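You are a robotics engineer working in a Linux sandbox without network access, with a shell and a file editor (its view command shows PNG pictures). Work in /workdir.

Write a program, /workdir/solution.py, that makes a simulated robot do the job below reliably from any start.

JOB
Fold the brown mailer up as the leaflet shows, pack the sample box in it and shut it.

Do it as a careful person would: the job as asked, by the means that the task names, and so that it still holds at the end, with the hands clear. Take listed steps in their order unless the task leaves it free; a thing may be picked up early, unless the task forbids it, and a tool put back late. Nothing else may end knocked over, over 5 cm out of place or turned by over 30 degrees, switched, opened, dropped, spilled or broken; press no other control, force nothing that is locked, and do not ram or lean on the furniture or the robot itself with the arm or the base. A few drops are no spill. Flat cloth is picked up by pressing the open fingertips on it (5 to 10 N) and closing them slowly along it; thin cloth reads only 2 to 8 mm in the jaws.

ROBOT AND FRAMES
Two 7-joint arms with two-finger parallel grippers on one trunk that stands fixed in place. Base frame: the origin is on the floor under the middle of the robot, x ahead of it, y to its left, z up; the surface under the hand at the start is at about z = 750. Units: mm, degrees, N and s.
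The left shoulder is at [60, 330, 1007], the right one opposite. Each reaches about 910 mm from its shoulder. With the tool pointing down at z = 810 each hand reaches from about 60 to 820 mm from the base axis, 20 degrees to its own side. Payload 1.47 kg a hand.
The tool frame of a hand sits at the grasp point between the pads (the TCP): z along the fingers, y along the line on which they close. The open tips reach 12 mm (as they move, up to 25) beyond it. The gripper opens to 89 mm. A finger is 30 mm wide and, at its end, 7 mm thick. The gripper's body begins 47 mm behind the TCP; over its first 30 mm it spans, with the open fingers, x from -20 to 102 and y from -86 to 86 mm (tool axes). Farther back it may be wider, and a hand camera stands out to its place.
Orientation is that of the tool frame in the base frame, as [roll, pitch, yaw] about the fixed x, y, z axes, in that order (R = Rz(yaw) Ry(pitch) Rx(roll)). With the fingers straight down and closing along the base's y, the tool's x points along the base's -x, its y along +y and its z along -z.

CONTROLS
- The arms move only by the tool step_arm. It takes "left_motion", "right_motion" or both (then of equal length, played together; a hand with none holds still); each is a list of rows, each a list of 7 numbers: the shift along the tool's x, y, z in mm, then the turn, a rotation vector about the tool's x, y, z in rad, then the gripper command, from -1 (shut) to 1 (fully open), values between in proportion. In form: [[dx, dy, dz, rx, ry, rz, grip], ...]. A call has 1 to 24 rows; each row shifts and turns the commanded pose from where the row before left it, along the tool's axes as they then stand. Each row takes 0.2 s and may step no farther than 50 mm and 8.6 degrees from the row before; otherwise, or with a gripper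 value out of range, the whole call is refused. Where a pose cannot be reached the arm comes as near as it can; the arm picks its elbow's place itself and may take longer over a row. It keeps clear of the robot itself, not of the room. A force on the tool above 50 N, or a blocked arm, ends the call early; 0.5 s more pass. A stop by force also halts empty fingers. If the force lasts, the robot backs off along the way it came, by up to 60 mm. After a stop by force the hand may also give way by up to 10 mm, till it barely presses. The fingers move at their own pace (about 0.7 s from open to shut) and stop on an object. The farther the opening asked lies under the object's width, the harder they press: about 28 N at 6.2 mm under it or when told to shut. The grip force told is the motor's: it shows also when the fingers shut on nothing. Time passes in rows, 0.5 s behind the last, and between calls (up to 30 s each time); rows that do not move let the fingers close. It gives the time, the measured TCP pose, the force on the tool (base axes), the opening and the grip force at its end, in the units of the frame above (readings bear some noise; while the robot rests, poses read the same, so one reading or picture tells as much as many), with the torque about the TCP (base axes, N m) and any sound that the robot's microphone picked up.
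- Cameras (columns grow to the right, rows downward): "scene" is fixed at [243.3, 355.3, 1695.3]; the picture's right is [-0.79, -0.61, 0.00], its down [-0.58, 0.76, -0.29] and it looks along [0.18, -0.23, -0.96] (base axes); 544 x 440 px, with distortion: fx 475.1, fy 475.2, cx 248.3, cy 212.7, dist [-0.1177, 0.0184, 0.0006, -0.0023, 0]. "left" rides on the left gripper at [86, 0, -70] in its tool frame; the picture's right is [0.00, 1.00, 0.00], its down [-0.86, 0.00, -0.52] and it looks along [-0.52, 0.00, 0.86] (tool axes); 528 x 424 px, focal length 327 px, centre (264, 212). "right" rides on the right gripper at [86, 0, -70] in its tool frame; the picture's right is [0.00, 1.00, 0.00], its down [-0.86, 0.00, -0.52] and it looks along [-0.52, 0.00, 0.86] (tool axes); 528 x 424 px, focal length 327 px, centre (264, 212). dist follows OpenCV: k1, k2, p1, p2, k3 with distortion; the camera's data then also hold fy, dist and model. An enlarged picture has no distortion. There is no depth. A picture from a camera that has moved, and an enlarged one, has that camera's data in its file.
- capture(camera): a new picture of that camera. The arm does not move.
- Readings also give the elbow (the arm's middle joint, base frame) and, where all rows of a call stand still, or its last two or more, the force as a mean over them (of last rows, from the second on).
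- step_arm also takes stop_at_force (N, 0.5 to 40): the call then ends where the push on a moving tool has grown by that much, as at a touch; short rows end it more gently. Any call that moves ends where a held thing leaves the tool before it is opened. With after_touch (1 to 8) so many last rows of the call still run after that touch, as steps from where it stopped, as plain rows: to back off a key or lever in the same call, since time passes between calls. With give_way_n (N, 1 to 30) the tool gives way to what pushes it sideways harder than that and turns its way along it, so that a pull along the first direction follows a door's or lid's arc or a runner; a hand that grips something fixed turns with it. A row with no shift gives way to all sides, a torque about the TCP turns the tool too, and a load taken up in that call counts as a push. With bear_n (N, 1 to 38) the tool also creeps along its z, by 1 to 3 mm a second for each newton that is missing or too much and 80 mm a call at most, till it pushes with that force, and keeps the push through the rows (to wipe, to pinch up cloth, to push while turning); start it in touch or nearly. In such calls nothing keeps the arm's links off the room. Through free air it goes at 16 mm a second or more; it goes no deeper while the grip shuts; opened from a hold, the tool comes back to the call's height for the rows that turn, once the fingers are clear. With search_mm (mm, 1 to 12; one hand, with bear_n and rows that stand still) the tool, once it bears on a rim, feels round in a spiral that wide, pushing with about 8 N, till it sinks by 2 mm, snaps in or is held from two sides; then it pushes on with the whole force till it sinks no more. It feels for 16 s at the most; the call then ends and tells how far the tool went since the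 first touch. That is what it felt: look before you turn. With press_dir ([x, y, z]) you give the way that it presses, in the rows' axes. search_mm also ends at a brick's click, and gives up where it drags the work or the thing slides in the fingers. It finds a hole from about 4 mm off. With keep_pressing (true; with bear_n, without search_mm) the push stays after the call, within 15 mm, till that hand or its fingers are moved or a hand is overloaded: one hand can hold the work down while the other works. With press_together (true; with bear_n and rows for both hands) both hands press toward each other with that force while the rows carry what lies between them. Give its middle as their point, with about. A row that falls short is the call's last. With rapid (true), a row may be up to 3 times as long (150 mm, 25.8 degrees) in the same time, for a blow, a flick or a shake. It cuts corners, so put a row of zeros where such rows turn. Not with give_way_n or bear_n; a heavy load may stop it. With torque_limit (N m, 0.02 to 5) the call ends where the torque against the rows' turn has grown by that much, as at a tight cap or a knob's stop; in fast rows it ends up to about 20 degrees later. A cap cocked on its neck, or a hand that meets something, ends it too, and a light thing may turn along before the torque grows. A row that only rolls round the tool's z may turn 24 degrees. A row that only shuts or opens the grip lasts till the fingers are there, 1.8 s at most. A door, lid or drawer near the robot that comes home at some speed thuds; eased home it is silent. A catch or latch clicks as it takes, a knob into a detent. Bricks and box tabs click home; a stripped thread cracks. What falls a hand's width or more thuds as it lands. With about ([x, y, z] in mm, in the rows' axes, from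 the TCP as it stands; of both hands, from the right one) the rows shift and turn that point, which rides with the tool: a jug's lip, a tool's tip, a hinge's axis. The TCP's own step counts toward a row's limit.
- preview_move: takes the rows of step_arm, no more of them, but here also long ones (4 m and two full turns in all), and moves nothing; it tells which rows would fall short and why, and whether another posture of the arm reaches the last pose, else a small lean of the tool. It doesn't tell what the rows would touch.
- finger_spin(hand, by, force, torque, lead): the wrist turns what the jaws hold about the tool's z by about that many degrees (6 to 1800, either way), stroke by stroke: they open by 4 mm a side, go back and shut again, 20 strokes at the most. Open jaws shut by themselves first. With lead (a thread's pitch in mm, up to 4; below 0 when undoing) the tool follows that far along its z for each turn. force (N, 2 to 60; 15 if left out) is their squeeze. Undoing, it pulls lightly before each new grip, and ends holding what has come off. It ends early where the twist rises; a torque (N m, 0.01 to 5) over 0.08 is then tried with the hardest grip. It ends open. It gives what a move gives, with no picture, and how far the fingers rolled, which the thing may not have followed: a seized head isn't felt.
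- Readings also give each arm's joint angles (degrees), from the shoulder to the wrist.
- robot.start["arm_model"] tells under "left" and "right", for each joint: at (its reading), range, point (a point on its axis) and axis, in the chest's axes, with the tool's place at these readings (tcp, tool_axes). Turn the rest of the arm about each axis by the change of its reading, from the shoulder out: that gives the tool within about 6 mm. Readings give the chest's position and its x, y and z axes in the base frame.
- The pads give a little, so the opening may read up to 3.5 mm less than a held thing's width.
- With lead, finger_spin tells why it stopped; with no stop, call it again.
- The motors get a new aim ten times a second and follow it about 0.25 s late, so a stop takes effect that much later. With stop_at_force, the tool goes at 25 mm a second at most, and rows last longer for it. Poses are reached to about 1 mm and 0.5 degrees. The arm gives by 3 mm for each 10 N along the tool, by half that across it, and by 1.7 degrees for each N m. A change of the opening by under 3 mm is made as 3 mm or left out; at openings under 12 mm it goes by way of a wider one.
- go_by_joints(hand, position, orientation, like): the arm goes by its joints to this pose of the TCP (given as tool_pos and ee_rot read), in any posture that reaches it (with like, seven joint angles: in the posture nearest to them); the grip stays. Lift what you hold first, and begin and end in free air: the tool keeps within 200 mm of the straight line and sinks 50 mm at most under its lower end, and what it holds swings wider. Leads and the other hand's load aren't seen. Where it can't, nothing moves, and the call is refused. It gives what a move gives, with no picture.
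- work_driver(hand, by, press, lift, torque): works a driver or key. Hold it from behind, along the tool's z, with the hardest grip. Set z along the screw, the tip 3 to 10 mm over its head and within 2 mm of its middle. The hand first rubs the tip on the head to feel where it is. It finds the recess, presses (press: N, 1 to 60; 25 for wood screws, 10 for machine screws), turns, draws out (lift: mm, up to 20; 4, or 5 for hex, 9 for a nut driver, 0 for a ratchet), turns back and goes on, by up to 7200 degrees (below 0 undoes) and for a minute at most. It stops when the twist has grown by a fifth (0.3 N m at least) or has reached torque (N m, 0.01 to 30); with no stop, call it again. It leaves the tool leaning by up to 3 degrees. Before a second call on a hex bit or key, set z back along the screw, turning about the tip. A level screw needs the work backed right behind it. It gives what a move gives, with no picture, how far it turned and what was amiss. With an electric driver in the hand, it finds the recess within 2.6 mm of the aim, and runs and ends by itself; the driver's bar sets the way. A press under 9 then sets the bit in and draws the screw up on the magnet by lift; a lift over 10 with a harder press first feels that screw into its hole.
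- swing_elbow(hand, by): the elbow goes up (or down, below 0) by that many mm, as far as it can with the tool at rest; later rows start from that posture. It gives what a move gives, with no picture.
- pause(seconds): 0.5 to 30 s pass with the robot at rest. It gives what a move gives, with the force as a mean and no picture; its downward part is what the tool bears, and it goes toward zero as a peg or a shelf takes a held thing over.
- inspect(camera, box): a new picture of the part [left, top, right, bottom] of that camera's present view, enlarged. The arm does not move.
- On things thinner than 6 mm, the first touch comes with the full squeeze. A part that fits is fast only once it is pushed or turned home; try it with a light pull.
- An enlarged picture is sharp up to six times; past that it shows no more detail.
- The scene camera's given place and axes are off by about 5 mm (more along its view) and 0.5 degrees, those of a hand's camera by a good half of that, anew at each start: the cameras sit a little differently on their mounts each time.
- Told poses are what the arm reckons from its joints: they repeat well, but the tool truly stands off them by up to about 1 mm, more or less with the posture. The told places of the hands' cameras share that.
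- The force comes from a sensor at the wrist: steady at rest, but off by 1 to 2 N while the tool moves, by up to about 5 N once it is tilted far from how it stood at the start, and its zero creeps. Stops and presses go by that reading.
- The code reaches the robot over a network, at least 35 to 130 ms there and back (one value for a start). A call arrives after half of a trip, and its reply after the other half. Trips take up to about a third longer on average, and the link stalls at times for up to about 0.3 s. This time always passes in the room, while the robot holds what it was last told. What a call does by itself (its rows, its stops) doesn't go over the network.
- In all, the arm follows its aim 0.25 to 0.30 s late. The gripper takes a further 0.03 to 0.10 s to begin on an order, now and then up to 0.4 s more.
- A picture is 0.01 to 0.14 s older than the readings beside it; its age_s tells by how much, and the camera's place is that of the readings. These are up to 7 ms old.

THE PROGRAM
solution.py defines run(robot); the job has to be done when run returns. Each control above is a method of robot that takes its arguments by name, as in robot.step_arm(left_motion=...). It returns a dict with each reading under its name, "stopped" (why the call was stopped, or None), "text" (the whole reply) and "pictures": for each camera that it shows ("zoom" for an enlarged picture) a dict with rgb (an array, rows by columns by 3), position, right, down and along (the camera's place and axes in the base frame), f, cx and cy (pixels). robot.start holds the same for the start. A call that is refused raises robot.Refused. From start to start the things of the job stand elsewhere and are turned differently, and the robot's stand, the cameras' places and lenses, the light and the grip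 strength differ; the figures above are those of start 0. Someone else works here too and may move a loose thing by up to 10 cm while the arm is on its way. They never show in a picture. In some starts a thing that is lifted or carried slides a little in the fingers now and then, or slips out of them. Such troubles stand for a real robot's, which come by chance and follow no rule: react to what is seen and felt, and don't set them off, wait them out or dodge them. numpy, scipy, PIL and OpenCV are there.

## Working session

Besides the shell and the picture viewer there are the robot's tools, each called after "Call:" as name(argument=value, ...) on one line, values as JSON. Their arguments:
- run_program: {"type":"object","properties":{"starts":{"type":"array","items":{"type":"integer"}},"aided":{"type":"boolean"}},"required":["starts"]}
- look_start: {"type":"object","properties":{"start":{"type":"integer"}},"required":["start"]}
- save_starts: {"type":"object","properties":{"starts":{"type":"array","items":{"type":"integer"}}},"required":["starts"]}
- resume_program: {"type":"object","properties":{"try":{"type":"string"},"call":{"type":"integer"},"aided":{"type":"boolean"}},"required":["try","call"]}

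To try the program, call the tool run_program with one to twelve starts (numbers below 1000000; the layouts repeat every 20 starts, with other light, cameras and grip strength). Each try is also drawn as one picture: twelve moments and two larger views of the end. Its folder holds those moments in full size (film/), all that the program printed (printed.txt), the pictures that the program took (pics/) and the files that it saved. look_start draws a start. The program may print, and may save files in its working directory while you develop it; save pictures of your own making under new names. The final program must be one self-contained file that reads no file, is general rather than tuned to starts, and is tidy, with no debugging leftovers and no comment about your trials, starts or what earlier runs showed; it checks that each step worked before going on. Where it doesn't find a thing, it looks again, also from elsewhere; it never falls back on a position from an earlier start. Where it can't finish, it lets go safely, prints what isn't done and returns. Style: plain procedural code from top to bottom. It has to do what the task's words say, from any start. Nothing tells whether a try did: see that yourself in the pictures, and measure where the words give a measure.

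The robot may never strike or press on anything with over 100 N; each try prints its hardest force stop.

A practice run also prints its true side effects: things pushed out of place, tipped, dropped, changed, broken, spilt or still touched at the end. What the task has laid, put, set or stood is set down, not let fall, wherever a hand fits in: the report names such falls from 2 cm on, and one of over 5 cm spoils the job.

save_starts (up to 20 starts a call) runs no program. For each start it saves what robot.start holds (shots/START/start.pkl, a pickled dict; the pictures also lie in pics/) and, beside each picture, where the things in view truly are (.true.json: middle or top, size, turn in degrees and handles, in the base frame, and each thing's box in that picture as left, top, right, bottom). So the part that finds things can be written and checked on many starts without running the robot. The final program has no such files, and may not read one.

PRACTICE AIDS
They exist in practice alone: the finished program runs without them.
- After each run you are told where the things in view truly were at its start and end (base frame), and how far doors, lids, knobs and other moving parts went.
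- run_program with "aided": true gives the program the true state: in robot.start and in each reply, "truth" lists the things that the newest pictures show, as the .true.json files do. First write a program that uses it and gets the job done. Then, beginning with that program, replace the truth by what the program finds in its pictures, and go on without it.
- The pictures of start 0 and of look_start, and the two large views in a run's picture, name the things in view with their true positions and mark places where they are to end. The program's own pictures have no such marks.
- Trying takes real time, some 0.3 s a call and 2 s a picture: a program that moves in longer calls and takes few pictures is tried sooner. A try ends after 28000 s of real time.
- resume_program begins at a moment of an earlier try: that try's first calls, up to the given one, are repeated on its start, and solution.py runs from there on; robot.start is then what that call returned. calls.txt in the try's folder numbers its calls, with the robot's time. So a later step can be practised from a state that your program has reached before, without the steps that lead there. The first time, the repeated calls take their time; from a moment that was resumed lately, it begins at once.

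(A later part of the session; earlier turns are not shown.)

```bash
cd /workdir && cat dev/final && wc -l src/* && cat src/a_core.py
```

```text
#!/bin/bash
# builds the shipped program: the sources without the logging lines
cd /workdir; cat src/a_core.py src/b_*.py src/c_*.py src/d_*.py src/e_*.py | grep -vE '^\s*(trace|keep|compare)\(' > ${1:-solution.py}; python -m py_compile ${1:-solution.py} && python -m pyflakes ${1:-solution.py} 2>/dev/null; grep -nE 'trace|compare\(|keep\(|truth' ${1:-solution.py}; wc -l ${1:-solution.py}
  349 src/a_core.py
  284 src/b_see.py
  218 src/b_tplace.py
  253 src/c_fold.py
  125 src/d_lid.py
  103 src/e_main.py
 1332 total
"""Fold the mailer, pack the sample box in it and shut it.

Lengths are in mm, angles in degrees. A side is 1 (left) or -1 (right). A waypoint is a hand's position, rotation
and opening. The mailer's frame has its origin under the middle of the base, u toward the lid and v to the left.
"""
import itertools
import re

import cv2
import numpy as np
from scipy.ndimage import minimum_filter1d
from scipy.optimize import least_squares
from scipy.spatial.transform import Rotation

HAND = {1: "left", -1: "right"}
CARD = 2.8           # the card's thickness
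TABLE_HEIGHT = 750

machine = None
last = {}      # the newest readings
aim = {}       # side -> commanded (position, rotation, opening)
holding = {}   # side -> (force at rest, force to press with), while that hand holds the mailer down
sounds = []    # all that the microphone has picked up
seen = []      # the pictures of the latest look at the mailer
mailer = {}    # the middle of its base (x, y, z), its yaw, the angle of each crease, and each hand camera's six errors


class Trouble(Exception):
    """A step that did not work."""


# ---------------------------------------------------------------- geometry

def vec(*values):
    return np.array(values, float)


def unit(v):
    return v / np.linalg.norm(v)


def cos(degrees):
    return np.cos(np.radians(degrees))


def sin(degrees):
    return np.sin(np.radians(degrees))


def turn(axis, degrees):
    return Rotation.from_euler(axis, degrees, degrees=True).as_matrix()


def wrap(degrees):
    return (degrees + 180) % 360 - 180


def tip(opening):
    """How far the fingertips stand beyond the TCP."""
    return np.sqrt(55 ** 2 - (opening / 2 - 8.9) ** 2) - 30.04


def leaning(forward, left, camera=180):
    """A tool that points down, its body leaning by these angles, its camera at this bearing."""
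    z = -unit(vec(sin(forward) / cos(forward), sin(left) / cos(left), 1))
    x = vec(cos(camera), sin(camera), 0)
    x = unit(x - z * (x @ z))
    return np.column_stack([x, np.cross(z, x), z])


def placed(point, rotation, opening, x=0.0, y=0.0):
    """The waypoint that brings the spot (x, y) of the fingertips' plane to a point of the base frame."""
    return point - rotation @ vec(x, y, tip(opening)), rotation, opening


def origin():
    return vec(mailer["x"], mailer["y"], mailer["z"])


def from_mailer(point):
    return origin() + turn("z", mailer["yaw"]) @ point


def in_mailer(point):
    return turn("z", mailer["yaw"]).T @ (point - origin())


def on_mailer(point, rotation, opening, x=0.0, y=0.0):
    """As placed, with point and rotation in the mailer's frame."""
    return placed(from_mailer(point), turn("z", mailer["yaw"]) @ rotation, opening, x, y)


# ---------------------------------------------------------------- moving

def noted(reply):
    if "left_tool_pos" in reply:
        last.clear()
        last.update(reply)
    sounds.extend(re.findall(r"\w+", " ".join(re.findall(r"heard: (.*)", reply.get("text", "")))))
    return reply


def measured(side):
    hand = HAND[side]
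    return vec(*last[hand + "_tool_pos"]), Rotation.from_euler("xyz", last[hand + "_ee_rot"], degrees=True).as_matrix()


def fingertip(side, x=0.0, y=0.0):
    position, rotation = measured(side)
    return position + rotation @ vec(x, y, tip(aim[side][2]))


def force(side):
    return vec(*last.get(HAND[side] + "_mean force", last[HAND[side] + "_wrist_force"]))


def width(side):
    return last[HAND[side] + "_width"]


def wait(seconds):
    noted(machine.pause(seconds=seconds))


def split(start, waypoints, mm, degrees):
    """Poses, one for each row, that lead through the waypoints."""
    poses = []
    for end in waypoints:
        swing = Rotation.from_matrix(start[1].T @ end[1]).as_rotvec()
        count = int(np.ceil(max(np.linalg.norm(end[0] - start[0]) / mm, np.degrees(np.linalg.norm(swing)) / degrees, 1) - 1e-6))
        for part in np.arange(1, count + 1) / count:
            poses.append((start[0] + part * (end[0] - start[0]),
                          start[1] @ Rotation.from_rotvec(part * swing).as_matrix(),
                          start[2] + part * (end[2] - start[2])))
        start = end
    return poses


def rows(start, poses):
    result = []
    for pose in poses:
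        shift = start[1].T @ (pose[0] - start[0])
        swing = Rotation.from_matrix(start[1].T @ pose[1]).as_rotvec()
        result.append([float(value) for value in (*shift, *swing, np.clip(pose[2] / 44.35 - 1, -1, 1))])
        start = pose
    return result


def go(side, *waypoints, mm=30, degrees=8, rest=0, **options):
    """Move one hand through the waypoints. Tells whether it stopped at the force that the options ask for."""
    poses = split(aim[side], waypoints, mm, degrees)
    poses += poses[-1:] * rest
    jolts = 0
    while poses:
        reply = noted(machine.step_arm(**{HAND[side] + "_motion": rows(aim[side], poses[:24])}, **options))
        stopped = reply["stopped"]
        if not stopped and "out of reach" not in reply["text"]:
            aim[side] = poses[:24][-1]
            poses = poses[24:]
            continue
        row = re.search(r"row (\d+)", stopped or reply["text"])
        done = min(int(row.group(1)), len(poses)) if row else 1
        aim[side] = (*measured(side), poses[done - 1][2])
        trace("stop", stopped or [l for l in reply["text"].split("\n") if "out of reach" in l])
        if not stopped:
            raise Trouble(f"the {HAND[side]} hand cannot reach its pose")
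        if "as much as was asked" not in stopped and "left the tool" not in stopped:
            jolts += 1
            if jolts > 1 or f"({HAND[side]} hand)" in stopped or -side not in holding:    # a holding hand may be jolted once
                raise Trouble(f"the {HAND[side]} hand ran into something")
        if -side in holding:    # any stop makes the other hand give way
            wait(1)
            aim[-side] = (*measured(-side), aim[-side][2])
            press(-side)
        if "as much as was asked" in stopped:
            return True
        poses = split(aim[side], poses[done:done + 1], mm, degrees) + poses[done + 1:]
    return False


def go_together(poses, **options):
    """Move the hands through their poses, one for each row."""
    for first in range(0, max(map(len, poses.values())), 24):
        reply = noted(machine.step_arm(**{HAND[side] + "_motion": rows(aim[side], poses[side][first:first + 24]) for side in poses}, **options))
        if reply["stopped"] or "out of reach" in reply["text"]:
            trace("stop", reply["stopped"] or [l for l in reply["text"].split("\n") if "out of reach" in l])
            aim.update({side: (*measured(side), aim[side][2]) for side in poses})
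            raise Trouble("the hands cannot move together")
        aim.update({side: poses[side][first:first + 24][-1] for side in poses})


def shifted(side, shift, opening=None):
    position, rotation, now = aim[side]
    return position + np.asarray(shift, float), rotation, now if opening is None else opening


def insist(side, waypoint):
    """Go to a waypoint against a springy load, making up for what the arm gives."""
    at_rest = force(side)
    go(side, waypoint, mm=6, rest=2)
    for _ in range(4):
        missing = waypoint[0] - measured(side)[0]
        if np.linalg.norm(missing) < 1 or np.linalg.norm(force(side) - at_rest) > 20:
            return
        go(side, shifted(side, missing), mm=3, rest=2)


def set_opening(side, opening):
    go(side, shifted(side, (0, 0, 0), opening), rest=3)


def kinematics(side, joints):
    """The tool's position and rotation at these joint angles, and how they change with each angle."""
    model = machine.start["arm_model"][HAND[side]]
    shift, rotation, points, axes = vec(*last["chest position"]), np.array(last["chest axes"]).T, [], []
    for point, axis, change in zip(np.array(model["point"]), np.array(model["axis"]), np.radians(joints - model["at"])):
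        points.append(shift + rotation @ point)
        axes.append(rotation @ axis)
        step = cv2.Rodrigues(axis * change)[0]
        shift, rotation = shift + rotation @ (point - step @ point), rotation @ step
    position = shift + rotation @ model["tcp"]
    rates = np.hstack([np.cross(axes, position - points) / 1000, axes]).T
    return position, rotation @ np.array(model["tool_axes"]).T, rates


def solve(side, joints, pose, tries):
    """The joint angles next to the given ones that reach a pose, or None."""
    for _ in range(tries):
        position, rotation, rates = kinematics(side, joints)
        error = np.r_[(pose[0] - position) / 1000, Rotation.from_matrix(pose[1] @ rotation.T).as_rotvec()]
        if np.abs(error).max() < 1e-3:
            return joints
        step = np.degrees(rates.T @ np.linalg.solve(rates @ rates.T + 1e-4 * np.eye(6), error))
        joints = joints + step * min(1, 20 / np.abs(step).max())
    return None


def posture_for(side, path):
    """The cost and the joint angles of the posture from which the arm follows a path most easily."""
    low, high = np.array(machine.start["arm_model"][HAND[side]]["range"]).T
    poses = split(path[0], path[1:], 40, 10)
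    best = np.inf, None
    bearing = np.degrees(np.arctan2(330 - side * path[0][0][1], path[0][0][0]))
    for swivel in (0, 20, 40, 60, 80, 100):
        first = solve(side, vec(bearing + swivel, -15 - swivel / 2, -swivel, 120, -swivel / 2, 70, -90), path[0], 60)
        if first is None:
            continue
        first[6] = wrap(first[6])
        track = [first]
        for pose in poses:
            track.append(solve(side, track[-1], pose, 8))
            if track[-1] is None:
                break
        else:
            margin = min((track - low).min(), (high - track).min())
            cost = 3 * max(20 - margin, 0) + 0.1 * np.abs(np.diff(track, axis=0)).sum() + 0.2 * abs(swivel - 40)
            if margin > 0 and cost < best[0]:
                best = cost, first
    return best


def overhead(side, waypoint):
    """The same pose, higher than anything of the job, and drawn in where the arm would be at full stretch."""
    position, rotation, opening = waypoint
    stretch = (position - 300 * rotation[:, 2])[:2] - vec(60, 330 * side)
    drawn_in = position[:2] - unit(stretch) * max(np.linalg.norm(stretch) - 630, 0)
    return vec(*drawn_in, max(position[2], mailer["z"] + 285)), rotation, opening


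def travel(side, *path):
    """Go by the joints, high above the table, to the start of a path, in a posture that suits all of the path."""
    position, rotation, opening = overhead(side, path[0])
    _, posture = posture_for(side, [overhead(side, path[0]), *path])
    if posture is None:
        raise Trouble(f"the {HAND[side]} hand cannot reach its work")
    if aim[side][0][2] < position[2] - 5:
        go(side, overhead(side, aim[side]), mm=45)
    angles = Rotation.from_matrix(rotation).as_euler("xyz", degrees=True)
    if np.linalg.norm(position - aim[side][0]) > 1 or not np.allclose(rotation, aim[side][1], atol=0.01):
        try:
            noted(machine.go_by_joints(hand=HAND[side], position=position.tolist(), orientation=angles.tolist(), like=posture.tolist()))
        except machine.Refused as refusal:
            raise Trouble(f"the {HAND[side]} hand finds no way to its work: {refusal}")
    aim[side] = position, rotation, aim[side][2]
    if opening != aim[side][2]:
        set_opening(side, opening)


def drawn_back(waypoint, back=0, up=0):
    position, rotation, opening = waypoint
    return position - back * rotation[:, 2] + vec(0, 0, up), rotation, opening


def approach(side, path, back=0, up=0):
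    """Come to the start of a path from this far back along the fingers, or from above, feeling for anything in the way."""
    travel(side, drawn_back(path[0], back, up), *path)
    go(side, drawn_back(path[0], back, up))
    if go(side, path[0], mm=5, rest=2, stop_at_force=7):
        raise Trouble(f"something is in the way of the {HAND[side]} hand")


def touch_down(side, depth=10):
    """Lower the hand till it feels the surface."""
    if not go(side, shifted(side, (0, 0, -depth)), mm=0.5, stop_at_force=3):
        raise Trouble(f"the {HAND[side]} hand finds no surface under it")


def press(side):
    """Bring a holding hand to its force."""
    at_rest, wanted = holding[side]
    for _ in range(12):
        felt = force(side) - at_rest
        step = (felt - vec(0, 0, wanted)) / vec(2.2, 2.2, 3.6)
        if np.abs(step).max() < 1.1 and felt[2] > 0.75 * wanted:
            return
        touching = felt[2] > 1.5
        go(side, shifted(side, step if touching else (0, 0, step[2])), mm=2 if touching else 0.8, rest=2)
    raise Trouble(f"the {HAND[side]} hand cannot hold the mailer down")


def hold(side, u, v, forward, outward, newtons=26, height=CARD, opening=0, camera=180):
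    """Hold the mailer down, the fingertips' lowest corner at (u, v, height)."""
    rotation = leaning(forward, side * outward, camera)
    corner = -np.sign(rotation[2, :2].round(3)) * (15, opening / 2 + 7)
    approach(side, [on_mailer((u, v, height + 3), rotation, opening, *corner)], up=60)
    holding[side] = force(side), newtons
    press(side)


def let_go(side):
    holding.pop(side, None)
    go(side, shifted(side, (0, 0, 12)), mm=4)
    go(side, shifted(side, (0, 0, 100)))


def recover(trouble):
    """Tell what went wrong and draw the hands back, the working one first."""
    print("Trouble:", trouble)
    trace("recover", trouble)
    for side in sorted(HAND, key=lambda side: side in holding):
        holding.pop(side, None)
        if aim[side][0][2] < mailer["z"] + 250:
            try:
                if last[HAND[side] + "_gripper_force"] > 5 and width(side) > 2:
                    set_opening(side, min(width(side) + 15, 88))
                go(side, shifted(side, -25 * aim[side][1][:, 2]), mm=5)
                go(side, shifted(side, -70 * aim[side][1][:, 2]), mm=15)
            except Trouble as further:
                print("Trouble:", further)
```

```bash
cd /workdir && cat src/c_fold.py
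```

```text
# ---------------------------------------------------------------- folding

FRONT = dict(bearing=180, aside=50, opening=60, camera=180, table=0)    # how the right hand meets the front edge


def edge_pose(flap, lead, lift, out, height, lean):
    """Both fingers' narrow sides at a flap's edge, one of them `lead` ahead of the other and `lift` above it."""
    outward = vec(cos(flap["bearing"]), sin(flap["bearing"]), 0)
    along = np.cross(vec(0, 0, 1), outward)
    span = flap["opening"] + 7
    across = unit(along * np.sqrt(span ** 2 - lead ** 2 - lift ** 2) - outward * lead + vec(0, 0, lift))
    z = -outward * sin(lean) - vec(0, 0, cos(lean))
    z = unit(z - across * (z @ across))
    x = np.cross(across, z)
    x *= np.sign(x @ vec(cos(flap["camera"]), sin(flap["camera"]), 0))
    point = outward * (flap["hinge"] + out) + along * flap["aside"] + vec(0, 0, flap["table"] + height)
    return on_mailer(point, np.column_stack([x, np.cross(z, x), z]), flap["opening"], -15 * np.sign(x @ outward))


def on_arc(flap, angle, radius, lean, below=0.0):
    """The fingers' tips on a flap's outer face, this far from its crease, when it stands at this angle."""
    out = radius * cos(angle) + CARD / 2 * sin(angle) - below * sin(lean)
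    height = radius * sin(angle) + CARD / 2 * (1 - cos(angle)) - below * cos(lean)
    return edge_pose(flap, 0, 0, out, height, lean)


def get_under(side, flap, holder, rest_of_path=()):
    """Get the fingers under a flat flap: one lifts its edge by friction, the other takes it over from lower down."""
    edge, bite = flap["length"], flap["bite"]
    outward = vec(cos(flap["bearing"]), sin(flap["bearing"]), 0)
    approach(side, [edge_pose(flap, 3, -1, edge + 9, 4, -2), *rest_of_path], up=60)
    touch_down(side)
    hold(-side, *holder)
    x = -15 * np.sign(aim[side][1][:, 0] @ turn("z", mailer["yaw"]) @ outward)
    flap["table"] = in_mailer(fingertip(side, x))[2] - 0.7
    go(side, edge_pose(flap, 3, -1, edge + 1.5 - bite, 0.5, -2), mm=2, rest=2)
    trace("push", flap["table"])
    go(side, edge_pose(flap, 3, 7, edge + 1 - bite, 4.5, -2),
       edge_pose(flap, -2.5, 7, edge + 1 - bite, 4.5, -2),
       edge_pose(flap, -2.5, 0, edge + 1 - bite, 1, -2),
       edge_pose(flap, 0, 0, edge - bite, 1, -2), mm=2, degrees=3, rest=2)
    trace("under")


def against(point, normal, rotation, opening=0):
    """The fingertips' foremost corner on a face of the mailer, given by a point and its outward normal."""
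    local = rotation.T @ normal
    return on_mailer(point, rotation, opening, -15 * np.sign(local[0]), -(opening / 2 + 7) * np.sign(local[1]))


def crease_back_wall():
    """Break the back wall's crease by raising the base. The blank afterwards rests on its lid, the base aslant."""
    flap = dict(FRONT, hinge=-56.5, length=166.2, bite=6.0)
    get_under(-1, flap, (98, 45, 22, 20, 26, CARD, 0, 90))
    for angle, radius in ((4, 161), (8, 162), (15, 163), (25, 165), (35, 166), (45, 166), (60, 166), (75, 166), (88, 166)):
        go(-1, on_arc(flap, angle, radius, -2, min(angle, 12)), mm=8, rest=2)
    trace("up")
    wait(5)
    go(-1, *[on_arc(flap, angle, 166, -2, 12) for angle in (75, 60, 45, 35)], mm=8, rest=2)
    go(-1, shifted(-1, (-10, 0, 0)), shifted(-1, (-10, 0, 100)))
    let_go(1)
    trace("creased")


def over_base(tilt, gap):
    """Shut fingers just above the middle of the base, when it is tilted by this angle."""
    normal = vec(sin(tilt), 0, cos(tilt))
    point = vec(56.5, 0, CARD / 2) + 70 * vec(-cos(tilt), 0, sin(tilt)) + (CARD / 2 + gap) * normal
    return against(point, normal, leaning(tilt - 10, 20, 0))


def crease_front_wall():
    """Break the front wall's crease, the left fingers backing the tilted base."""
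    tilt = mailer["base"]
    flap = dict(FRONT, aside=0, hinge=113 * cos(tilt) - 56.5, table=113 * sin(tilt))
    path = [on_arc(flap, angle, radius, -2, 14) for angle, radius in ((tilt - 10, 66), (tilt, 53), (60, 52), (80, 54), (100, 56), (115, 56))]
    approach(-1, path, up=60)
    approach(1, [over_base(tilt, 1)], back=60)
    go(-1, *path[1:], mm=3, rest=2)
    trace("bent")
    wait(5)
    go(-1, *path[-2::-1], mm=5)
    go(-1, shifted(-1, (0, -70, 60)))
    go(1, drawn_back(aim[1], 80), mm=10)
    trace("creased")


def tip_onto_base():
    path = [over_base(tilt, 3) for tilt in np.linspace(mailer["base"] + 4, 0, 6)]
    approach(1, path, back=60)
    go(1, *path, mm=3, rest=2)
    trace("tipped")
    let_go(1)


def fold_front_wall():
    """Fold the front wall so far over that it springs back to upright."""
    flap = dict(FRONT, hinge=56.5)
    path = [on_arc(flap, *key) for key in ((8, 62, -2, 6), (10, 48, -2, 6), (25, 47, -2, 6), (35, 47, -2, 6), (50, 47, -2, 6), (70, 49, -2, 6))]
    path += [on_arc(flap, angle, 44, 0) for angle in (90, 100, 110, 120, 130, 140, 155)]
    approach(-1, path, up=60)
    hold(1, 22, 45, 0, 30)
    go(-1, *path[1:-1], mm=5, rest=2)
    insist(-1, path[-1])
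    wait(25)
    trace("over")
    go(-1, *[on_arc(flap, angle, 44, 0) for angle in range(150, 79, -10)], mm=8)
    go(-1, shifted(-1, (-10, 0, 0)), shifted(-1, (-10, 0, 100)))
    let_go(1)


def behind_lid(angle, radius, v, forward, left):
    normal = vec(sin(angle), 0, -cos(angle))
    point = vec(56.5, v, CARD / 2) + radius * vec(cos(angle), 0, sin(angle)) + CARD / 2 * normal
    return against(point, normal, leaning(forward, left))


def fold_back_wall():
    """Fold the back wall so far over that it springs back to upright."""
    keys = ((20, 176, -135, -15, -52), (20, 176, -66, -15, -52), (45, 178, -62, 0, -55), (70, 180, -58, 5, -55), (90, 180, -55, 15, -50),
            (105, 160, -45, 25, -38), (120, 110, -35, 25, -22), (132, 44, -30, 24, -10), (140, 44, -30, 15, 0), (150, 44, -30, 15, 0))
    path = [behind_lid(*key) for key in keys]
    hold(1, 0, 180, 0, 15)
    approach(-1, path, up=60)
    go(-1, *path[1:-1], mm=15)
    insist(-1, path[-1])
    wait(25)
    trace("held")
    go(-1, *path[-2:2:-1], behind_lid(65, 190, -120, 5, -55), mm=15)
    let_go(1)


def behind_ear(side, end, angle, radius, forward, outward, hinge=(57.5, 94.5, 6)):
    """Shut fingers, low down, on the outer face of an ear (end: -1 front, 1 back) that is folded by this angle."""
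    normal = vec(end * cos(angle), side * sin(angle), 0)
    point = vec(hinge[0] * end, hinge[1] * side, 0) + radius * vec(-end * sin(angle), side * cos(angle), 0) + CARD / 2 * normal
    position, rotation, opening = against(point, normal, leaning(forward, side * outward))
    lowest = min((position + rotation @ vec(x, y, tip(0)))[2] for x in (-15, 15) for y in (-7, 7))
    return position + vec(0, 0, mailer["z"] + hinge[2] - lowest), rotation, opening


def fold_ear(side, end):
    if end > 0:
        keys = ((-45, 45, 0, 42), (0, 40, 0, 40), (50, 40, -12, 35), (75, 40, -20, 25), (90, 40, -24, 18), (125, 40, -22, 8), (162, 42, -22, 0))
    else:
        keys = ((-45, 42, -5, 10), (0, 40, -5, 10), (45, 42, -5, 10), (75, 48, 0, 10), (105, 28, 0, 5), (125, 33, 0, 0), (140, 40, 0, 0), (162, 42, 2, 0))
    path = [behind_ear(side, end, *key) for key in keys]
    clear = path[0][0] + turn("z", mailer["yaw"]) @ vec(25 * end, 0, 0), *path[0][1:]
    approach(side, [clear, *path], back=110)
    go(side, *path, mm=8, rest=2)
    trace("ear in")
    wait(10)
    go(side, *path[-2:2:-1], mm=8)
    go(side, drawn_back(path[3], 110), mm=20)


def fold_ears(side):
    hold(-side, 0, -180 * side, 0, 15)
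    if mailer[HAND[side] + " back ear"] < 60:
        fold_ear(side, 1)
    fold_ear(side, -1)
    let_go(-side)


def before_lid(angle):
    normal = vec(-sin(angle), 0, cos(angle))
    return against(vec(56.5, -40, CARD / 2) + 185 * vec(cos(angle), 0, sin(angle)) + CARD / 2 * normal, normal, leaning(-25, -10))


def set_walls():
    """Ease the front wall upright, and the back wall to just short of it, so that the sides pass the ears and the wings."""
    back = mailer["back wall"]
    hold(1, 0, 180, 0, 15)
    for start, end in ([on_mailer((u, -40, 35), leaning(0, 0), 0, -15) for u in (-85, -56)],
                       (behind_lid(back - 8, 185, -40, 0, -10), behind_lid(88, 185, -40, 0, -10)) if back < 87.5 else (before_lid(back + 8), before_lid(88))):
        approach(-1, [start, end], up=50)
        go(-1, end, mm=6, rest=3)
        trace("nudge")
        go(-1, start, mm=6)
    let_go(1)
    mailer["front wall"] = 90


def over_side(side, angle, radius, lean):
    """Shut fingers on the inner wall, bent over the upright outer wall by this angle."""
    normal = vec(0, side * cos(angle), sin(angle))
    point = vec(-20, 96 * side, 57) + radius * vec(0, -side * sin(angle), cos(angle)) + 3 * normal
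    return against(point + vec(7, 0, 0), normal + vec(-1e-3, 0, 0), leaning(0, side * lean, -90 * side))


def astride(side, v, z, lean, opening):
    """Open fingers across a side wall, the outer one's tip at (v, z)."""
    return on_mailer((-18, side * v, z), leaning(0, side * lean), opening, 0, side * opening / 2)


def raise_side(side):
    """Raise a side wall and bend its inner wall over; let go, it stays half way up."""
    flap = dict(bearing=90 * side, hinge=98, length=114.7, aside=0, opening=53, camera=-90 * side, table=0, bite=4.0)
    get_under(side, flap, (-32, -15 * side, -3, 20), [on_arc(flap, 30, 113, 38), over_side(side, 30, 48, 30), over_side(side, 110, 36, 32)])
    for key in ((4, 111, 0, 7), (8, 112, 15, 10), (15, 113, 30, 12), (30, 113, 38, 15), (50, 100, 38, 0)):
        go(side, on_arc(flap, *key), mm=5, degrees=4)
    flap.update(opening=0, aside=20 * side)
    for key in ((65, 85, 35), (80, 80, 30), (92, 85, 30)):
        go(side, on_arc(flap, *key), mm=8)
    go(side, *[over_side(side, *key) for key in ((5, 46, 30), (30, 48, 30), (55, 48, 30), (70, 24, 32), (90, 34, 32), (110, 36, 32))], mm=8, rest=2)
    trace("prefold")
    wait(15)
    go(side, *[over_side(side, *key) for key in ((90, 34, 32), (70, 24, 32), (55, 48, 30), (30, 48, 30), (0, 48, 30))], mm=8)
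    go(side, shifted(side, (0, 50 * side, 10)), mm=8)
    trace("raised")
    let_go(-side)


def roll_side(side):
    """Turn the inner wall down over the ears, lifting it at the end so that its tabs pass over the base."""
    keys = ((128, 25, 55, 86), (100, 41, 55, 86), (100, 40, 55, 54), (100, 37, 42, 50), (100, 32, 30, 47), (100, 25, 15, 42), (100, 14, 5, 36), (100, 8, 0, 30))
    path = [astride(side, *key) for key in keys]
    hold(-side, -32, -15 * side, -3, 20)
    approach(side, path, back=70)
    go(side, path[1], mm=5, rest=2)
    trace("upright", width(side))
    go(side, path[2], mm=2, rest=4)
    trace("narrow", width(side))
    go(side, *path[3:], mm=5, degrees=4, rest=2)
    trace("rolled", width(side))
    if width(side) > 36:
        raise Trouble("the inner wall is stuck on the ears")
    go(side, astride(side, 100, 12, 0, 24), astride(side, 99.5, 24, 0, 12), mm=1.5)
    let_go(-side)


def press_tabs(side):
    """Pinch the double wall and bear down on it, which drives the tabs into their slots; then press its top level."""
    go(side, astride(side, 95, 24, 0, 0), mm=1.5, rest=3)
    trace("pinched", width(side))
    go(side, astride(side, 95, 11, 0, 0), mm=1, rest=3)
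    trace("pushed")
    go(side, astride(side, 95, 15, 0, 0), astride(side, 110, 15, 0, 30), rest=3)
    trace("open")
    top = lambda z: on_mailer((-18, 94.7 * side, z), leaning(0, 0), 0)
    go(side, astride(side, 110, 70, 0, 30), mm=15)
    go(side, top(70), rest=3)
    go(side, top(59), mm=4)
    go(side, top(47), mm=1, rest=2)
    trace("top")
    go(side, top(70), mm=4)


def lock_side(side):
    roll_side(side)
    press_tabs(side)
```

```bash
cd /workdir && cat src/d_lid.py src/e_main.py
```

```text
# ---------------------------------------------------------------- the lid

LID_HINGE = vec(57.5, 0, 54.9)
LID = 109.5


def fold_wing(side):
    hold(-side, -27, -18 * side, -7, 16)
    keys = ((-30, 36, 5, 42), (0, 34, 0, 42), (50, 36, -12, 35), (75, 38, -20, 30), (90, 38, -24, 28), (125, 38, -24, 25), (160, 39, -24, 22), (172, 39, -24, 22))
    path = [behind_ear(side, 1, *key, hinge=(59, 87, 102 if key[0] > 80 else 92)) for key in keys]
    approach(side, path, back=90)
    go(side, *path[1:], mm=8, rest=2)
    trace("wing in")
    wait(25)
    go(side, *path[-2:2:-1], mm=4)
    go(side, drawn_back(path[3], 90), mm=20)
    let_go(-side)


def forward(angle):
    """The direction that leans from upright toward the mailer's front by this angle."""
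    return vec(-sin(angle), 0, cos(angle))


def crosswise(lean):
    """A tool that leans toward the mailer's front and closes along its depth."""
    z, x = -forward(lean), vec(0, 1, 0)
    return np.column_stack([x, np.cross(z, x), z])


def on_tuck_flap(lid, flap, opening, radius=18):
    point = LID_HINGE + LID * forward(lid) + radius * forward(lid + flap)
    return on_mailer(point, crosswise(lid + flap), opening)


def fold_tuck_flap():
    """Fold the tuck flap over and bend the lid back, out of the sample box's way."""
    hold(1, -56.5, 45, 0, 45, 20, 54.6)
    arc = [on_tuck_flap(-2 - 68 * part, 110 * part, 0) for part in np.linspace(0, 1, 8)]
    approach(-1, [on_tuck_flap(-2, 0, 60), *arc], back=45)
    set_opening(-1, 0)
    trace("pinched", width(-1))
    go(-1, *arc, mm=6, rest=2)
    wait(10)
    go(-1, on_tuck_flap(-55, 88, 0), on_tuck_flap(-40, 65, 0), mm=6)
    set_opening(-1, 40)
    go(-1, on_tuck_flap(-40, 65, 40, 90), mm=15)
    let_go(1)


def shows_sample(point):
    """Whether all the latest pictures show the sample box's colours at a point of the mailer's frame."""
    return all(sampled(view["blue"] | view["white"], project(view, from_mailer(point)[None, None], mailer)) > 0.5 for view in seen)


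def sample_on_wall():
    """Where the sample box stands out above the right wall, if it has slipped and leans there."""
    spots = [(u, v) for u in range(-60, 50, 3) for v in range(-112, -59, 3) if shows_sample((u, v, 66))]
    trace("wall", len(spots))
    return tuple(np.mean(spots, axis=0)) if len(spots) > 30 else None


def take_off_wall(u, v):
    """Pinch the leaning sample box above the wall and lay it flat on the table."""
    slope = 1 if shows_sample((u, -125, 45)) else -1    # 1 if its low end is outside
    trace("on the wall", u, v, slope)
    held = lambda v, z, lean=0: on_mailer((u, v, z), leaning(0, lean * slope, -90 * slope), 44)
    path = [held(v, 130), held(-280, 130), held(-280, 65, 42)]
    approach(-1, [(*held(v, 59)[:2], 68), *path], up=70)
    carry_sample(path)


def pack_sample():
    on_wall = sample_on_wall()
    if on_wall:
        take_off_wall(*on_wall)
    sample, _ = locate_sample()
    held = lambda point, opening=44: with_sample(from_mailer(point), mailer["yaw"] + 90, opening)
    path = [held(point) for point in ((-20, -190, 15), (-20, -190, 75), (-20, -70, 75), (-2, -55, 75), (-2, 0, 70), (-2, 0, CARD + 12))]
    v = in_mailer(vec(*sample[0], 0))[1]
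    if abs(v) > 90:
        reach_sample(sample, path)
    else:    # it has slipped into the mailer, where the fingers have room only half way between the walls
        path = path[-1:]
        approach(-1, [held((-3, v, CARD + 3), 72), *path], up=70)
    carry_sample(path)


def on_lid(lid, lean, opening, back=20):
    """The rear finger's tip on the lid, this far from the tuck flap."""
    point = LID_HINGE + (LID - back) * forward(lid) + CARD / 2 * forward(lid - 90)
    if lid < 0:
        point = LID_HINGE + LID * forward(lid) + vec(CARD / 2, 0, -back)
    return on_mailer(point, crosswise(lean), opening, 0, opening / 2)


def astride_lid(lid, flap, radius=30):
    """The rear finger on the lid, the front one on the tuck flap."""
    span = -20 * forward(lid) + CARD / 2 * forward(lid - 90) - radius * forward(lid + flap) - CARD / 2 * forward(lid + flap - 90)
    return on_lid(lid, np.degrees(np.arctan2(span[2], span[0])), np.linalg.norm(span))


def closing_path():
    return [on_lid(-52, 0, 80, -8), on_lid(-36, 0, 80, 13), on_lid(-18, 0, 80, 16), on_lid(0, 0, 80), on_lid(20, 0, 80), on_lid(38, -5, 80, 17),
            on_lid(54, -10, 80, 16), on_lid(54, -10, 44, 16), astride_lid(54, 75), astride_lid(54, 95), astride_lid(55, 114), astride_lid(63, 114), astride_lid(71, 112),
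            on_lid(73, 30, 46), on_lid(80, 20, 52)]


def shut_lid():
    hold(1, -10, 114.9, 0, 50, 16, 32.6, 24)    # the upper finger bears on the side wall, the lower one is outside it
    trace("held")
    path = closing_path()
    approach(-1, path, up=70)
    for pose in path:
        go(-1, pose, mm=6, degrees=5, rest=2)
    trace("close", width(-1))
    let_go(1)
    go(-1, on_lid(85, 10, 52), on_lid(94, 10, 52), mm=2, rest=2)
    trace("down")
    wait(20)
    go(-1, shifted(-1, (0, 0, 20)), mm=2)
    trace("off")
    go(-1, shifted(-1, (0, 0, 80)))


# ---------------------------------------------------------------- the job

def achieve(what, step, expected, done, stand=stand_back, in_full=False):
    """Do a step and look at the result, till it is done. The creases should then stand at the expected angles.

    With in_full, a step that was broken off is done again, however the result looks.
    """
    for _ in range(4):
        trace("STEP", what)
        counts = True
        try:
            step()
        except Trouble as trouble:
            recover(trouble)
            counts = not in_full
        look(expected, stand)
        if counts and done():
            return
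    raise Trouble(f"could not {what}")


def fold_walls():
    achieve("crease the back wall", crease_back_wall, {"base": 43, "back wall": 0}, lambda: mailer["base"] > 30)
    achieve("crease the front wall", crease_front_wall, {"base": 43, "back wall": 0, "front wall": 25}, lambda: mailer["front wall"] > 12)
    achieve("tip the blank onto its base", tip_onto_base, {"base": 0, "back wall": 43, "front wall": 25}, lambda: mailer["base"] < 6)
    mailer["base"] = 0
    achieve("fold the front wall up", fold_front_wall, {"back wall": 38, "front wall": 90, "left front ear": -26, "right front ear": -26},
            lambda: mailer["front wall"] > 75)
    achieve("fold the back wall up", fold_back_wall, {"back wall": 94, "left back ear": -36, "right back ear": -36, "front wall": 88},
            lambda: mailer["back wall"] > 86)


def fold_all_ears():
    for side, hand in HAND.items():
        ears = {hand + " back ear": 96, hand + " front ear": 96}
        achieve(f"fold the {hand} ears in", lambda: fold_ears(side), {"back wall": 88, **ears}, lambda: min(mailer[name] for name in ears) > 60)
    mailer["front wall"] = 82    # the ears have drawn it in; the pictures cannot tell how far
    achieve("set the walls upright", set_walls, {"back wall": 88}, lambda: mailer["front wall"] > 85 and 85.5 < mailer["back wall"] < 89.5)


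def raise_sides():
    for side, hand in HAND.items():
        raised = {hand + " outer wall": 51, hand + " wall top": 43, hand + " inner wall": 17}
        achieve(f"raise the {hand} side", lambda: raise_side(side), {"back wall": 88, **raised}, lambda: mailer[hand + " outer wall"] > 35)


def lock_sides():
    for side, hand in HAND.items():
        sounds.clear()
        rolled = {hand + " outer wall": 90, hand + " wall top": 90, hand + " inner wall": 90}
        achieve(f"lock the {hand} side", lambda: lock_side(side), {"back wall": 88, **rolled},
                lambda: mailer[hand + " outer wall"] > 80 and "click" in sounds, in_full=True)


def fold_lid():
    for side, hand in HAND.items():
        achieve(f"fold the {hand} wing in", lambda: fold_wing(side), {hand + " wing": 100, "lid": 0}, lambda: mailer[hand + " wing"] > 84)
    achieve("fold the tuck flap over", fold_tuck_flap, {"lid": -36, "tuck flap": 62}, lambda: mailer["tuck flap"] > 45 and mailer["lid"] < -20)


def sample_inside():
    """Whether the latest pictures show the sample box on the base, clear of where the wings and the tuck flap go."""
    sample = find_sample(seen, origin()[:2], CARD)
    if not sample or sample_on_wall():
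        return False
    u, v, _ = np.abs(in_mailer(vec(*sample[0], 0)))
    along, across = abs(cos(sample[1] - mailer["yaw"])), abs(sin(sample[1] - mailer["yaw"]))
    return u + 55 * along + 26 * across < 51 and v + 55 * across + 26 * along < 87


def pack():
    achieve("put the sample box in", pack_sample, {}, sample_inside, in_full=True)


def shut():
    achieve("shut the lid", shut_lid, {"lid": 90, "tuck flap": 90}, lambda: min(mailer["lid"], mailer["tuck flap"]) > 80, stand_low)
    for side in HAND:
        stand_back(side)


STAGES = (("set the sample box aside", park_sample), ("square up the blank", place_blank), ("fold the walls up", fold_walls),
          ("fold the ears in", fold_all_ears), ("raise the sides", raise_sides), ("lock the sides", lock_sides),
          ("fold the wings and the tuck flap", fold_lid), ("pack the sample box", pack), ("shut the mailer", shut))


def run(robot):
    global machine
    machine = robot
    noted(robot.start)
    holding.clear()
    aim.update({side: (*measured(side), width(side)) for side in HAND})
    mailer.clear()
    mailer.update(dict.fromkeys(PANELS, 0.0), x=0, y=0, z=TABLE_HEIGHT, yaw=0)
    for number, (_, stage) in enumerate(STAGES):
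        try:
            stage()
        except (Trouble, robot.Refused) as trouble:
            recover(trouble)
            print("Not done:", ", ".join(what for what, _ in STAGES[number:]))
            return
    print("The mailer is folded, packed and shut.")
```

```bash
cd /workdir && cat src/b_see.py
```

```text
# ---------------------------------------------------------------- the mailer's shape

def list_panels():
    """name -> (parent, a point of its crease, the axis that it folds up about, the corners of its two faces)."""
    mirrored = lambda outline, side=-1: [(u, side * v) for u, v in outline]
    whole = lambda half: half + mirrored(half)
    ear = [(3.3, 94.5), (3.3, 143.7), (7.3, 147.7), (35.5, 147.7), (49.5, 123), (51, 94.5)]
    panels = {"base": (None, (56.5, 0), (0, 1), whole([(-56.5, 98), (56.5, 98)])),
              "front wall": ("base", (-56.5, 0), (0, 1), whole([(-109.7, 95.5), (-56.5, 95.5)])),
              "back wall": (None, (56.5, 0), (0, -1), whole([(56.5, 95.5), (110, 95.5)])),
              "lid": ("back wall", (110, 0), (0, -1), whole([(110, 88), (219.5, 88)])),
              "tuck flap": ("lid", (219.5, 0), (0, -1), whole([(219.5, 82.8), (245, 82.8), (260, 76), (266.7, 60)]))}
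    for side, hand in HAND.items():
        for name, parent, crease, outline in (
                ("front ear", "front wall", 94.5, [(-56.5 - u, v) for u, v in ear]),
                ("back ear", "back wall", 94.5, [(56.5 + u, v) for u, v in ear]),
                ("outer wall", "base", 98, [(u, v) for u in (-58.2, 58.2) for v in (98, 151.5)]),
                ("wall top", hand + " outer wall", 151.5, [(u, v) for u in (-54.2, 54.2) for v in (151.5, 158)]),
                ("inner wall", hand + " wall top", 158, [(-54, 158), (54, 158), (-51, 209.7), (51, 209.7), (-41, 212.7), (41, 212.7)]),
                ("wing", "lid", 87, [(112.5, 87), (114, 93), (124, 109), (137, 120), (159, 131.3), (198, 131.3), (213, 87)])):
            panels[f"{hand} {name}"] = parent, (0, side * crease), (side, 0), mirrored(outline, side)
    return {name: (parent, vec(*crease, CARD / 2), vec(*axis, 0), np.array([(u, v, z) for u, v in outline for z in (0, CARD)]))
            for name, (parent, crease, axis, outline) in panels.items()}


PANELS = list_panels()
PANEL_ENDS = np.cumsum([len(panel[3]) for panel in PANELS.values()])


def corners(state):
    """Where the corners of all panels are in the base frame."""
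    frames, points = {None: (vec(state["x"], state["y"], state["z"]), turn("z", state["yaw"]))}, []
    for name, (parent, crease, axis, outline) in PANELS.items():
        shift, rotation = frames[parent]
        fold = cv2.Rodrigues(axis * np.radians(state[name]))[0]
        frames[name] = shift + rotation @ (crease - fold @ crease), rotation @ fold
        points.append(frames[name][0] + outline @ frames[name][1].T)
    return np.vstack(points)


# ---------------------------------------------------------------- seeing

TABLE_COLOUR = vec(82, 109, 98)


def picture(side):
    """A hand camera's picture, its pixels sorted by colour."""
    return sorted_by_colour(dict(noted(machine.capture(camera=HAND[side]))["pictures"][HAND[side]], side=side))


def sorted_by_colour(view):
    rgb = cv2.GaussianBlur(view["rgb"].astype(np.float32), (0, 0), 0.8)
    greenish = rgb[rgb[..., 1] > rgb[..., 0] + 8]
    gains = (TABLE_COLOUR / np.median(greenish, axis=0)) ** 0.7 if len(greenish) > 5000 else np.ones(3)
    red, green, blue = cv2.split(np.minimum(rgb * gains / gains.min(), 255))
    total = red + green + blue + 1
    view["warmth"] = red - blue
    view["card"] = red - blue > np.where(green > 245, 22, np.maximum(0.095 * total, 16))    # overexposed card is pale
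    view["blue"] = (blue - green > 0.07 * total) & (blue - green > 18)
    view["table"] = (green - red > 0.025 * total) & (green - red > 6) & ~view["blue"]
    view["white"] = ~(view["card"] | view["blue"] | view["table"]) & (total > 420)
    return view


def project(view, points, state):
    """The columns and rows at which a view shows points, allowing for how its camera sits on the mount."""
    error = vec(*[state.get((view["side"], axis), 0) for axis in range(6)])
    axes = np.column_stack([view["right"], view["down"], view["along"]])
    local = ((points - view["position"]) @ axes - error[:3]) @ cv2.Rodrigues(np.radians(error[3:]))[0]
    return local[..., :2] / np.maximum(local[..., 2:], 1) * view["f"] + vec(view["cx"], view["cy"]) - 0.5


def sampled(image, pixels):
    pixels = pixels.astype(np.float32)
    return cv2.remap(image.astype(np.float32), pixels[..., 0], pixels[..., 1], cv2.INTER_LINEAR)


def silhouette(view, pixels):
    """The picture's area that the panels cover, and the numbers of the corners round each panel."""
    mask, rims = np.zeros(view["card"].shape, np.uint8), []
    for numbers in np.split(np.arange(len(pixels)), PANEL_ENDS[:-1]):
        rims.append(numbers[cv2.convexHull(pixels[numbers].astype(np.float32), returnPoints=False)[:, 0]])
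        cv2.fillConvexPoly(mask, np.round(pixels[rims[-1]] * 16).astype(np.int32), 1, shift=4)
    return mask, rims


def overlap(views, state):
    """How many more card pixels than others lie where the mailer would be in this state."""
    points, count = corners(state), 0
    for view in views:
        mask = silhouette(view, project(view, points, state))[0] > 0
        count += np.count_nonzero(mask & view["card"]) - np.count_nonzero(mask & (view["table"] | view["white"]))
    return count


def search(views, creases):
    """Roughly match the mailer's place and these creases to the pictures; in doubt keep what is expected."""
    expected = dict(mailer)
    doubt = lambda state: sum(abs(state[name] - expected[name]) for name in creases)
    merit = lambda state: overlap(views, state) - 2 * doubt(state)
    for step in (16, 8, 4):
        for _ in range(12):
            nearby = [{**mailer, key: mailer[key] + sign * size} for key, size in (("x", step), ("y", step), ("yaw", step / 3)) for sign in (-1, 1)]
            best = max([mailer, *nearby], key=merit)
            if best is mailer:
                break
            mailer.update(best)
        for name in creases:
            angles = range(-46, 91 if name == "lid" else 131, 8) if step > 4 else mailer[name] + vec(-6, -3, 3, 6)
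            mailer.update(max([mailer, *[{**mailer, name: angle} for angle in angles]], key=merit))


def edge_marks(view, reach):
    """Spots on the mailer's expected outline (two corners, the part between them, the normal) and the edges next to them."""
    pixels = project(view, corners(mailer), mailer)
    mask, rims = silhouette(view, pixels)
    spots = [(first, second, part) for rim in rims for first, second in zip(rim, np.roll(rim, -1))
             for length in [np.linalg.norm(pixels[second] - pixels[first])] for part in np.arange(3, min(length, 600) - 2.5, 4) / length]
    first, second, part = [np.array(column) for column in zip(*spots)]
    along = pixels[second] - pixels[first]
    spot = pixels[first] + part[:, None] * along
    normal = along[:, ::-1] * vec(1, -1) / np.linalg.norm(along, axis=1)[:, None]
    offsets = np.arange(-reach, reach + 0.1, 0.25)
    line = spot[:, None] + offsets[:, None] * normal[:, None]
    beside = lambda image, shift: sampled(image, line + shift * normal[:, None])
    drop = beside(view["warmth"], -1) - beside(view["warmth"], 1)
    drop *= (beside(view["card"], -2.5) > 0.5) & (beside(view["table"] | view["white"], 2.5) > 0.5)
    best = np.argmax(drop * (1 - 0.4 * np.abs(offsets) / reach), axis=1)
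    outer = sampled(mask, spot[:, None] + vec(2, 4)[:, None] * normal[:, None]).max(axis=1) < 0.5
    keep = outer & (drop.max(axis=1) > 12) & (np.abs(offsets[best]) < reach)
    return first[keep], second[keep], part[keep, None], normal[keep], line[np.arange(len(best)), best][keep]


def adjust(views, spreads):
    """Fit the values named in spreads to the edges in the pictures. Tells how many edge spots then agree."""
    expected, spread = vec(*[mailer.get(key, 0) for key in spreads]), vec(*spreads.values())

    def errors(values):
        state = {**mailer, **dict(zip(spreads, values))}
        points, result = corners(state), [(values - expected) / spread]
        for view, (first, second, part, normal, edge) in zip(views, marks):
            pixels = project(view, points, state)
            result.append((((1 - part) * pixels[first] + part * pixels[second] - edge) * normal).sum(axis=1))
        return np.concatenate(result)

    values = expected
    for reach in (12, 8, 5, 3, 3):
        marks = [edge_marks(view, reach) for view in views]
        values = least_squares(errors, values, loss="cauchy", f_scale=reach / 4, max_nfev=8).x
        mailer.update(zip(spreads, values))
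    return np.count_nonzero(np.abs(errors(values)[len(values):]) < 1)


MAP = np.stack(np.meshgrid(np.arange(0, 1000, 4.0), np.arange(-800, 800, 4.0), indexing="ij"), axis=-1)


def mapped(views, colour, height=0):
    """Which cells of the map show a colour, on a level above the table."""
    points = np.dstack([MAP, np.full(MAP.shape[:2], mailer["z"] + height)])
    return np.any([sampled(view[colour], project(view, points, mailer)) > 0.5 for view in views], axis=0)


def find_blank(views):
    """Find the flat blank anywhere on the table."""
    evidence = np.where(mapped(views, "table"), -1, mapped(views, "card")).astype(np.float32)
    best = -np.inf, None
    for yaw in range(-180, 180, 4):
        cells = corners({**mailer, "x": 320, "y": 320, "yaw": yaw})[:, 1::-1] / 4
        inside = np.zeros((161, 161), np.float32)
        for outline in np.split(np.round(cells).astype(np.int32), PANEL_ENDS[:-1]):
            cv2.fillConvexPoly(inside, cv2.convexHull(outline), 1)
        pattern = 2 * inside - cv2.dilate(inside, np.ones((17, 17)))
        match = cv2.filter2D(evidence, -1, pattern / np.abs(pattern).sum(), borderType=cv2.BORDER_CONSTANT)
        if match.max() > best[0]:
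            best = match.max(), dict(zip("xy", MAP.reshape(-1, 2)[match.argmax()]), yaw=yaw)
    trace("blank", *best)
    if best[0] < 0.6:
        return False
    mailer.update(best[1])
    return adjust(views, {"x": 10, "y": 10, "yaw": 5}) > 100


def find_sample(views, near=None, floor=0):
    """The middle and the bearing of the blue and white sample box, or None."""
    found = []
    for view in views:
        blue = mapped([view], "blue", floor + 16)
        count, labels = cv2.connectedComponents((blue | mapped([view], "white", floor + 16)).astype(np.uint8))
        for label in range(1, count):
            cells = MAP[labels == label].astype(np.float32)
            if len(cells) < 100 or cv2.contourArea(cv2.convexHull(cells)) < 4500 or not 0.05 < blue[labels == label].mean() < 0.85:
                continue
            middle, (length, depth), bearing = cv2.minAreaRect(cells)
            if length < depth:
                length, depth, bearing = depth, length, bearing + 90
            if 100 < length < 140 and 42 < depth < 80 and (near is None or np.linalg.norm(middle - near) < 150):
                found.append((length + 2 * depth, vec(*middle), bearing))
    trace("samples", found)
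    return min(found, key=lambda option: option[0])[1:] if found else None


def looking(eye, target, bearing):
    """The waypoint from which a hand's camera looks at a target, the picture's top toward this bearing."""
    along = unit(target - eye)
    up = vec(cos(bearing), sin(bearing), 0)
    up = unit(up - along * (up @ along))
    x, z = unit(0.86 * up - 0.52 * along), unit(0.52 * up + 0.86 * along)
    rotation = np.column_stack([x, np.cross(z, x), z])
    return eye - rotation @ vec(86, 0, -70), rotation, 88


def survey(attempt=0):
    """Pictures of the whole table; each further attempt is from other places."""
    ahead, aside = ((0, 0), (110, 60), (0, 170))[attempt % 3]
    for side in sorted(HAND, key=lambda side: -side * aim[side][0][1]):
        y = side * (210 + aside)
        travel(side, looking(vec(250 + ahead, y, mailer["z"] + 480), vec(420 + ahead, y, mailer["z"]), 180 + 15 * side))
    wait(0.5)
    return [picture(side) for side in HAND]


def stand_back(side, attempt=0):
    """Bring a hand to where it is out of the way and sees the mailer."""
    eye = origin() + vec(-130, 230 * side, 380) + attempt * vec(50, 20 * side, 30)
    travel(side, looking(eye, origin() + vec(25, 0, 40), 180 + 20 * side))


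def stand_low(side, attempt=0):
    """Bring a hand to where it sees the mailer from the side, so that the lid shows against the table."""
    eye = origin() + vec(-50, 300 * side, 200) + attempt * vec(30, 10 * side, 20)
    waypoint = looking(eye, origin() + vec(0, 60 * side, 20), 90 * side)
    travel(side, waypoint)
    go(side, waypoint)


def calibrate():
    """Find how the hand cameras sit on their mounts, by looking at the flat blank from several sides."""
    middle, views = origin() + vec(45, 0, 0), []
    stand_back(1)
    stand_back(-1)
    for side in HAND:
        for eye, bearing in ((vec(0, 230 * side, 390), 90 * side), (vec(-30, 40 * side, 430), -90 * side)):
            travel(side, looking(middle + eye, middle, bearing))
            wait(0.5)
            views.append(picture(side))
        stand_back(side)
        wait(0.5)
        views.append(picture(side))
    mounts = {(side, axis): 3 if axis < 3 else 0.4 for side in HAND for axis in range(6)}
    keep(views)
    if adjust(views, {"x": 10, "y": 10, "yaw": 5, **mounts}) < 400:
        raise Trouble("the pictures of the blank do not agree")
    adjust(views[2::3], mounts)
    trace("calibrated", vec(*[mailer[key] for key in mounts]))


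def fit(views, creases):
    """Fit the mailer's place and these creases to the pictures. Tells how many edge spots agree."""
    search(views, creases)
    return adjust(views, {"x": 10, "y": 10, "yaw": 5, **dict.fromkeys(creases, 10)})


def look(expected, stand=stand_back):
    """Find anew the mailer's place and some of its creases, given the angles that these should have now."""
    before = {**mailer, **expected}
    for attempt in range(3):
        try:
            for side in HAND:
                stand(side, attempt)
        except Trouble as trouble:
            recover(trouble)
            continue
        wait(0.5)
        seen[:] = [picture(side) for side in HAND]
        keep(seen, expected)
        mailer.update(before)
        count = fit(seen, expected)
        compare(count)
        if count > 80:
            return
        mailer.update(before)
    raise Trouble("the mailer is not to be seen")
```

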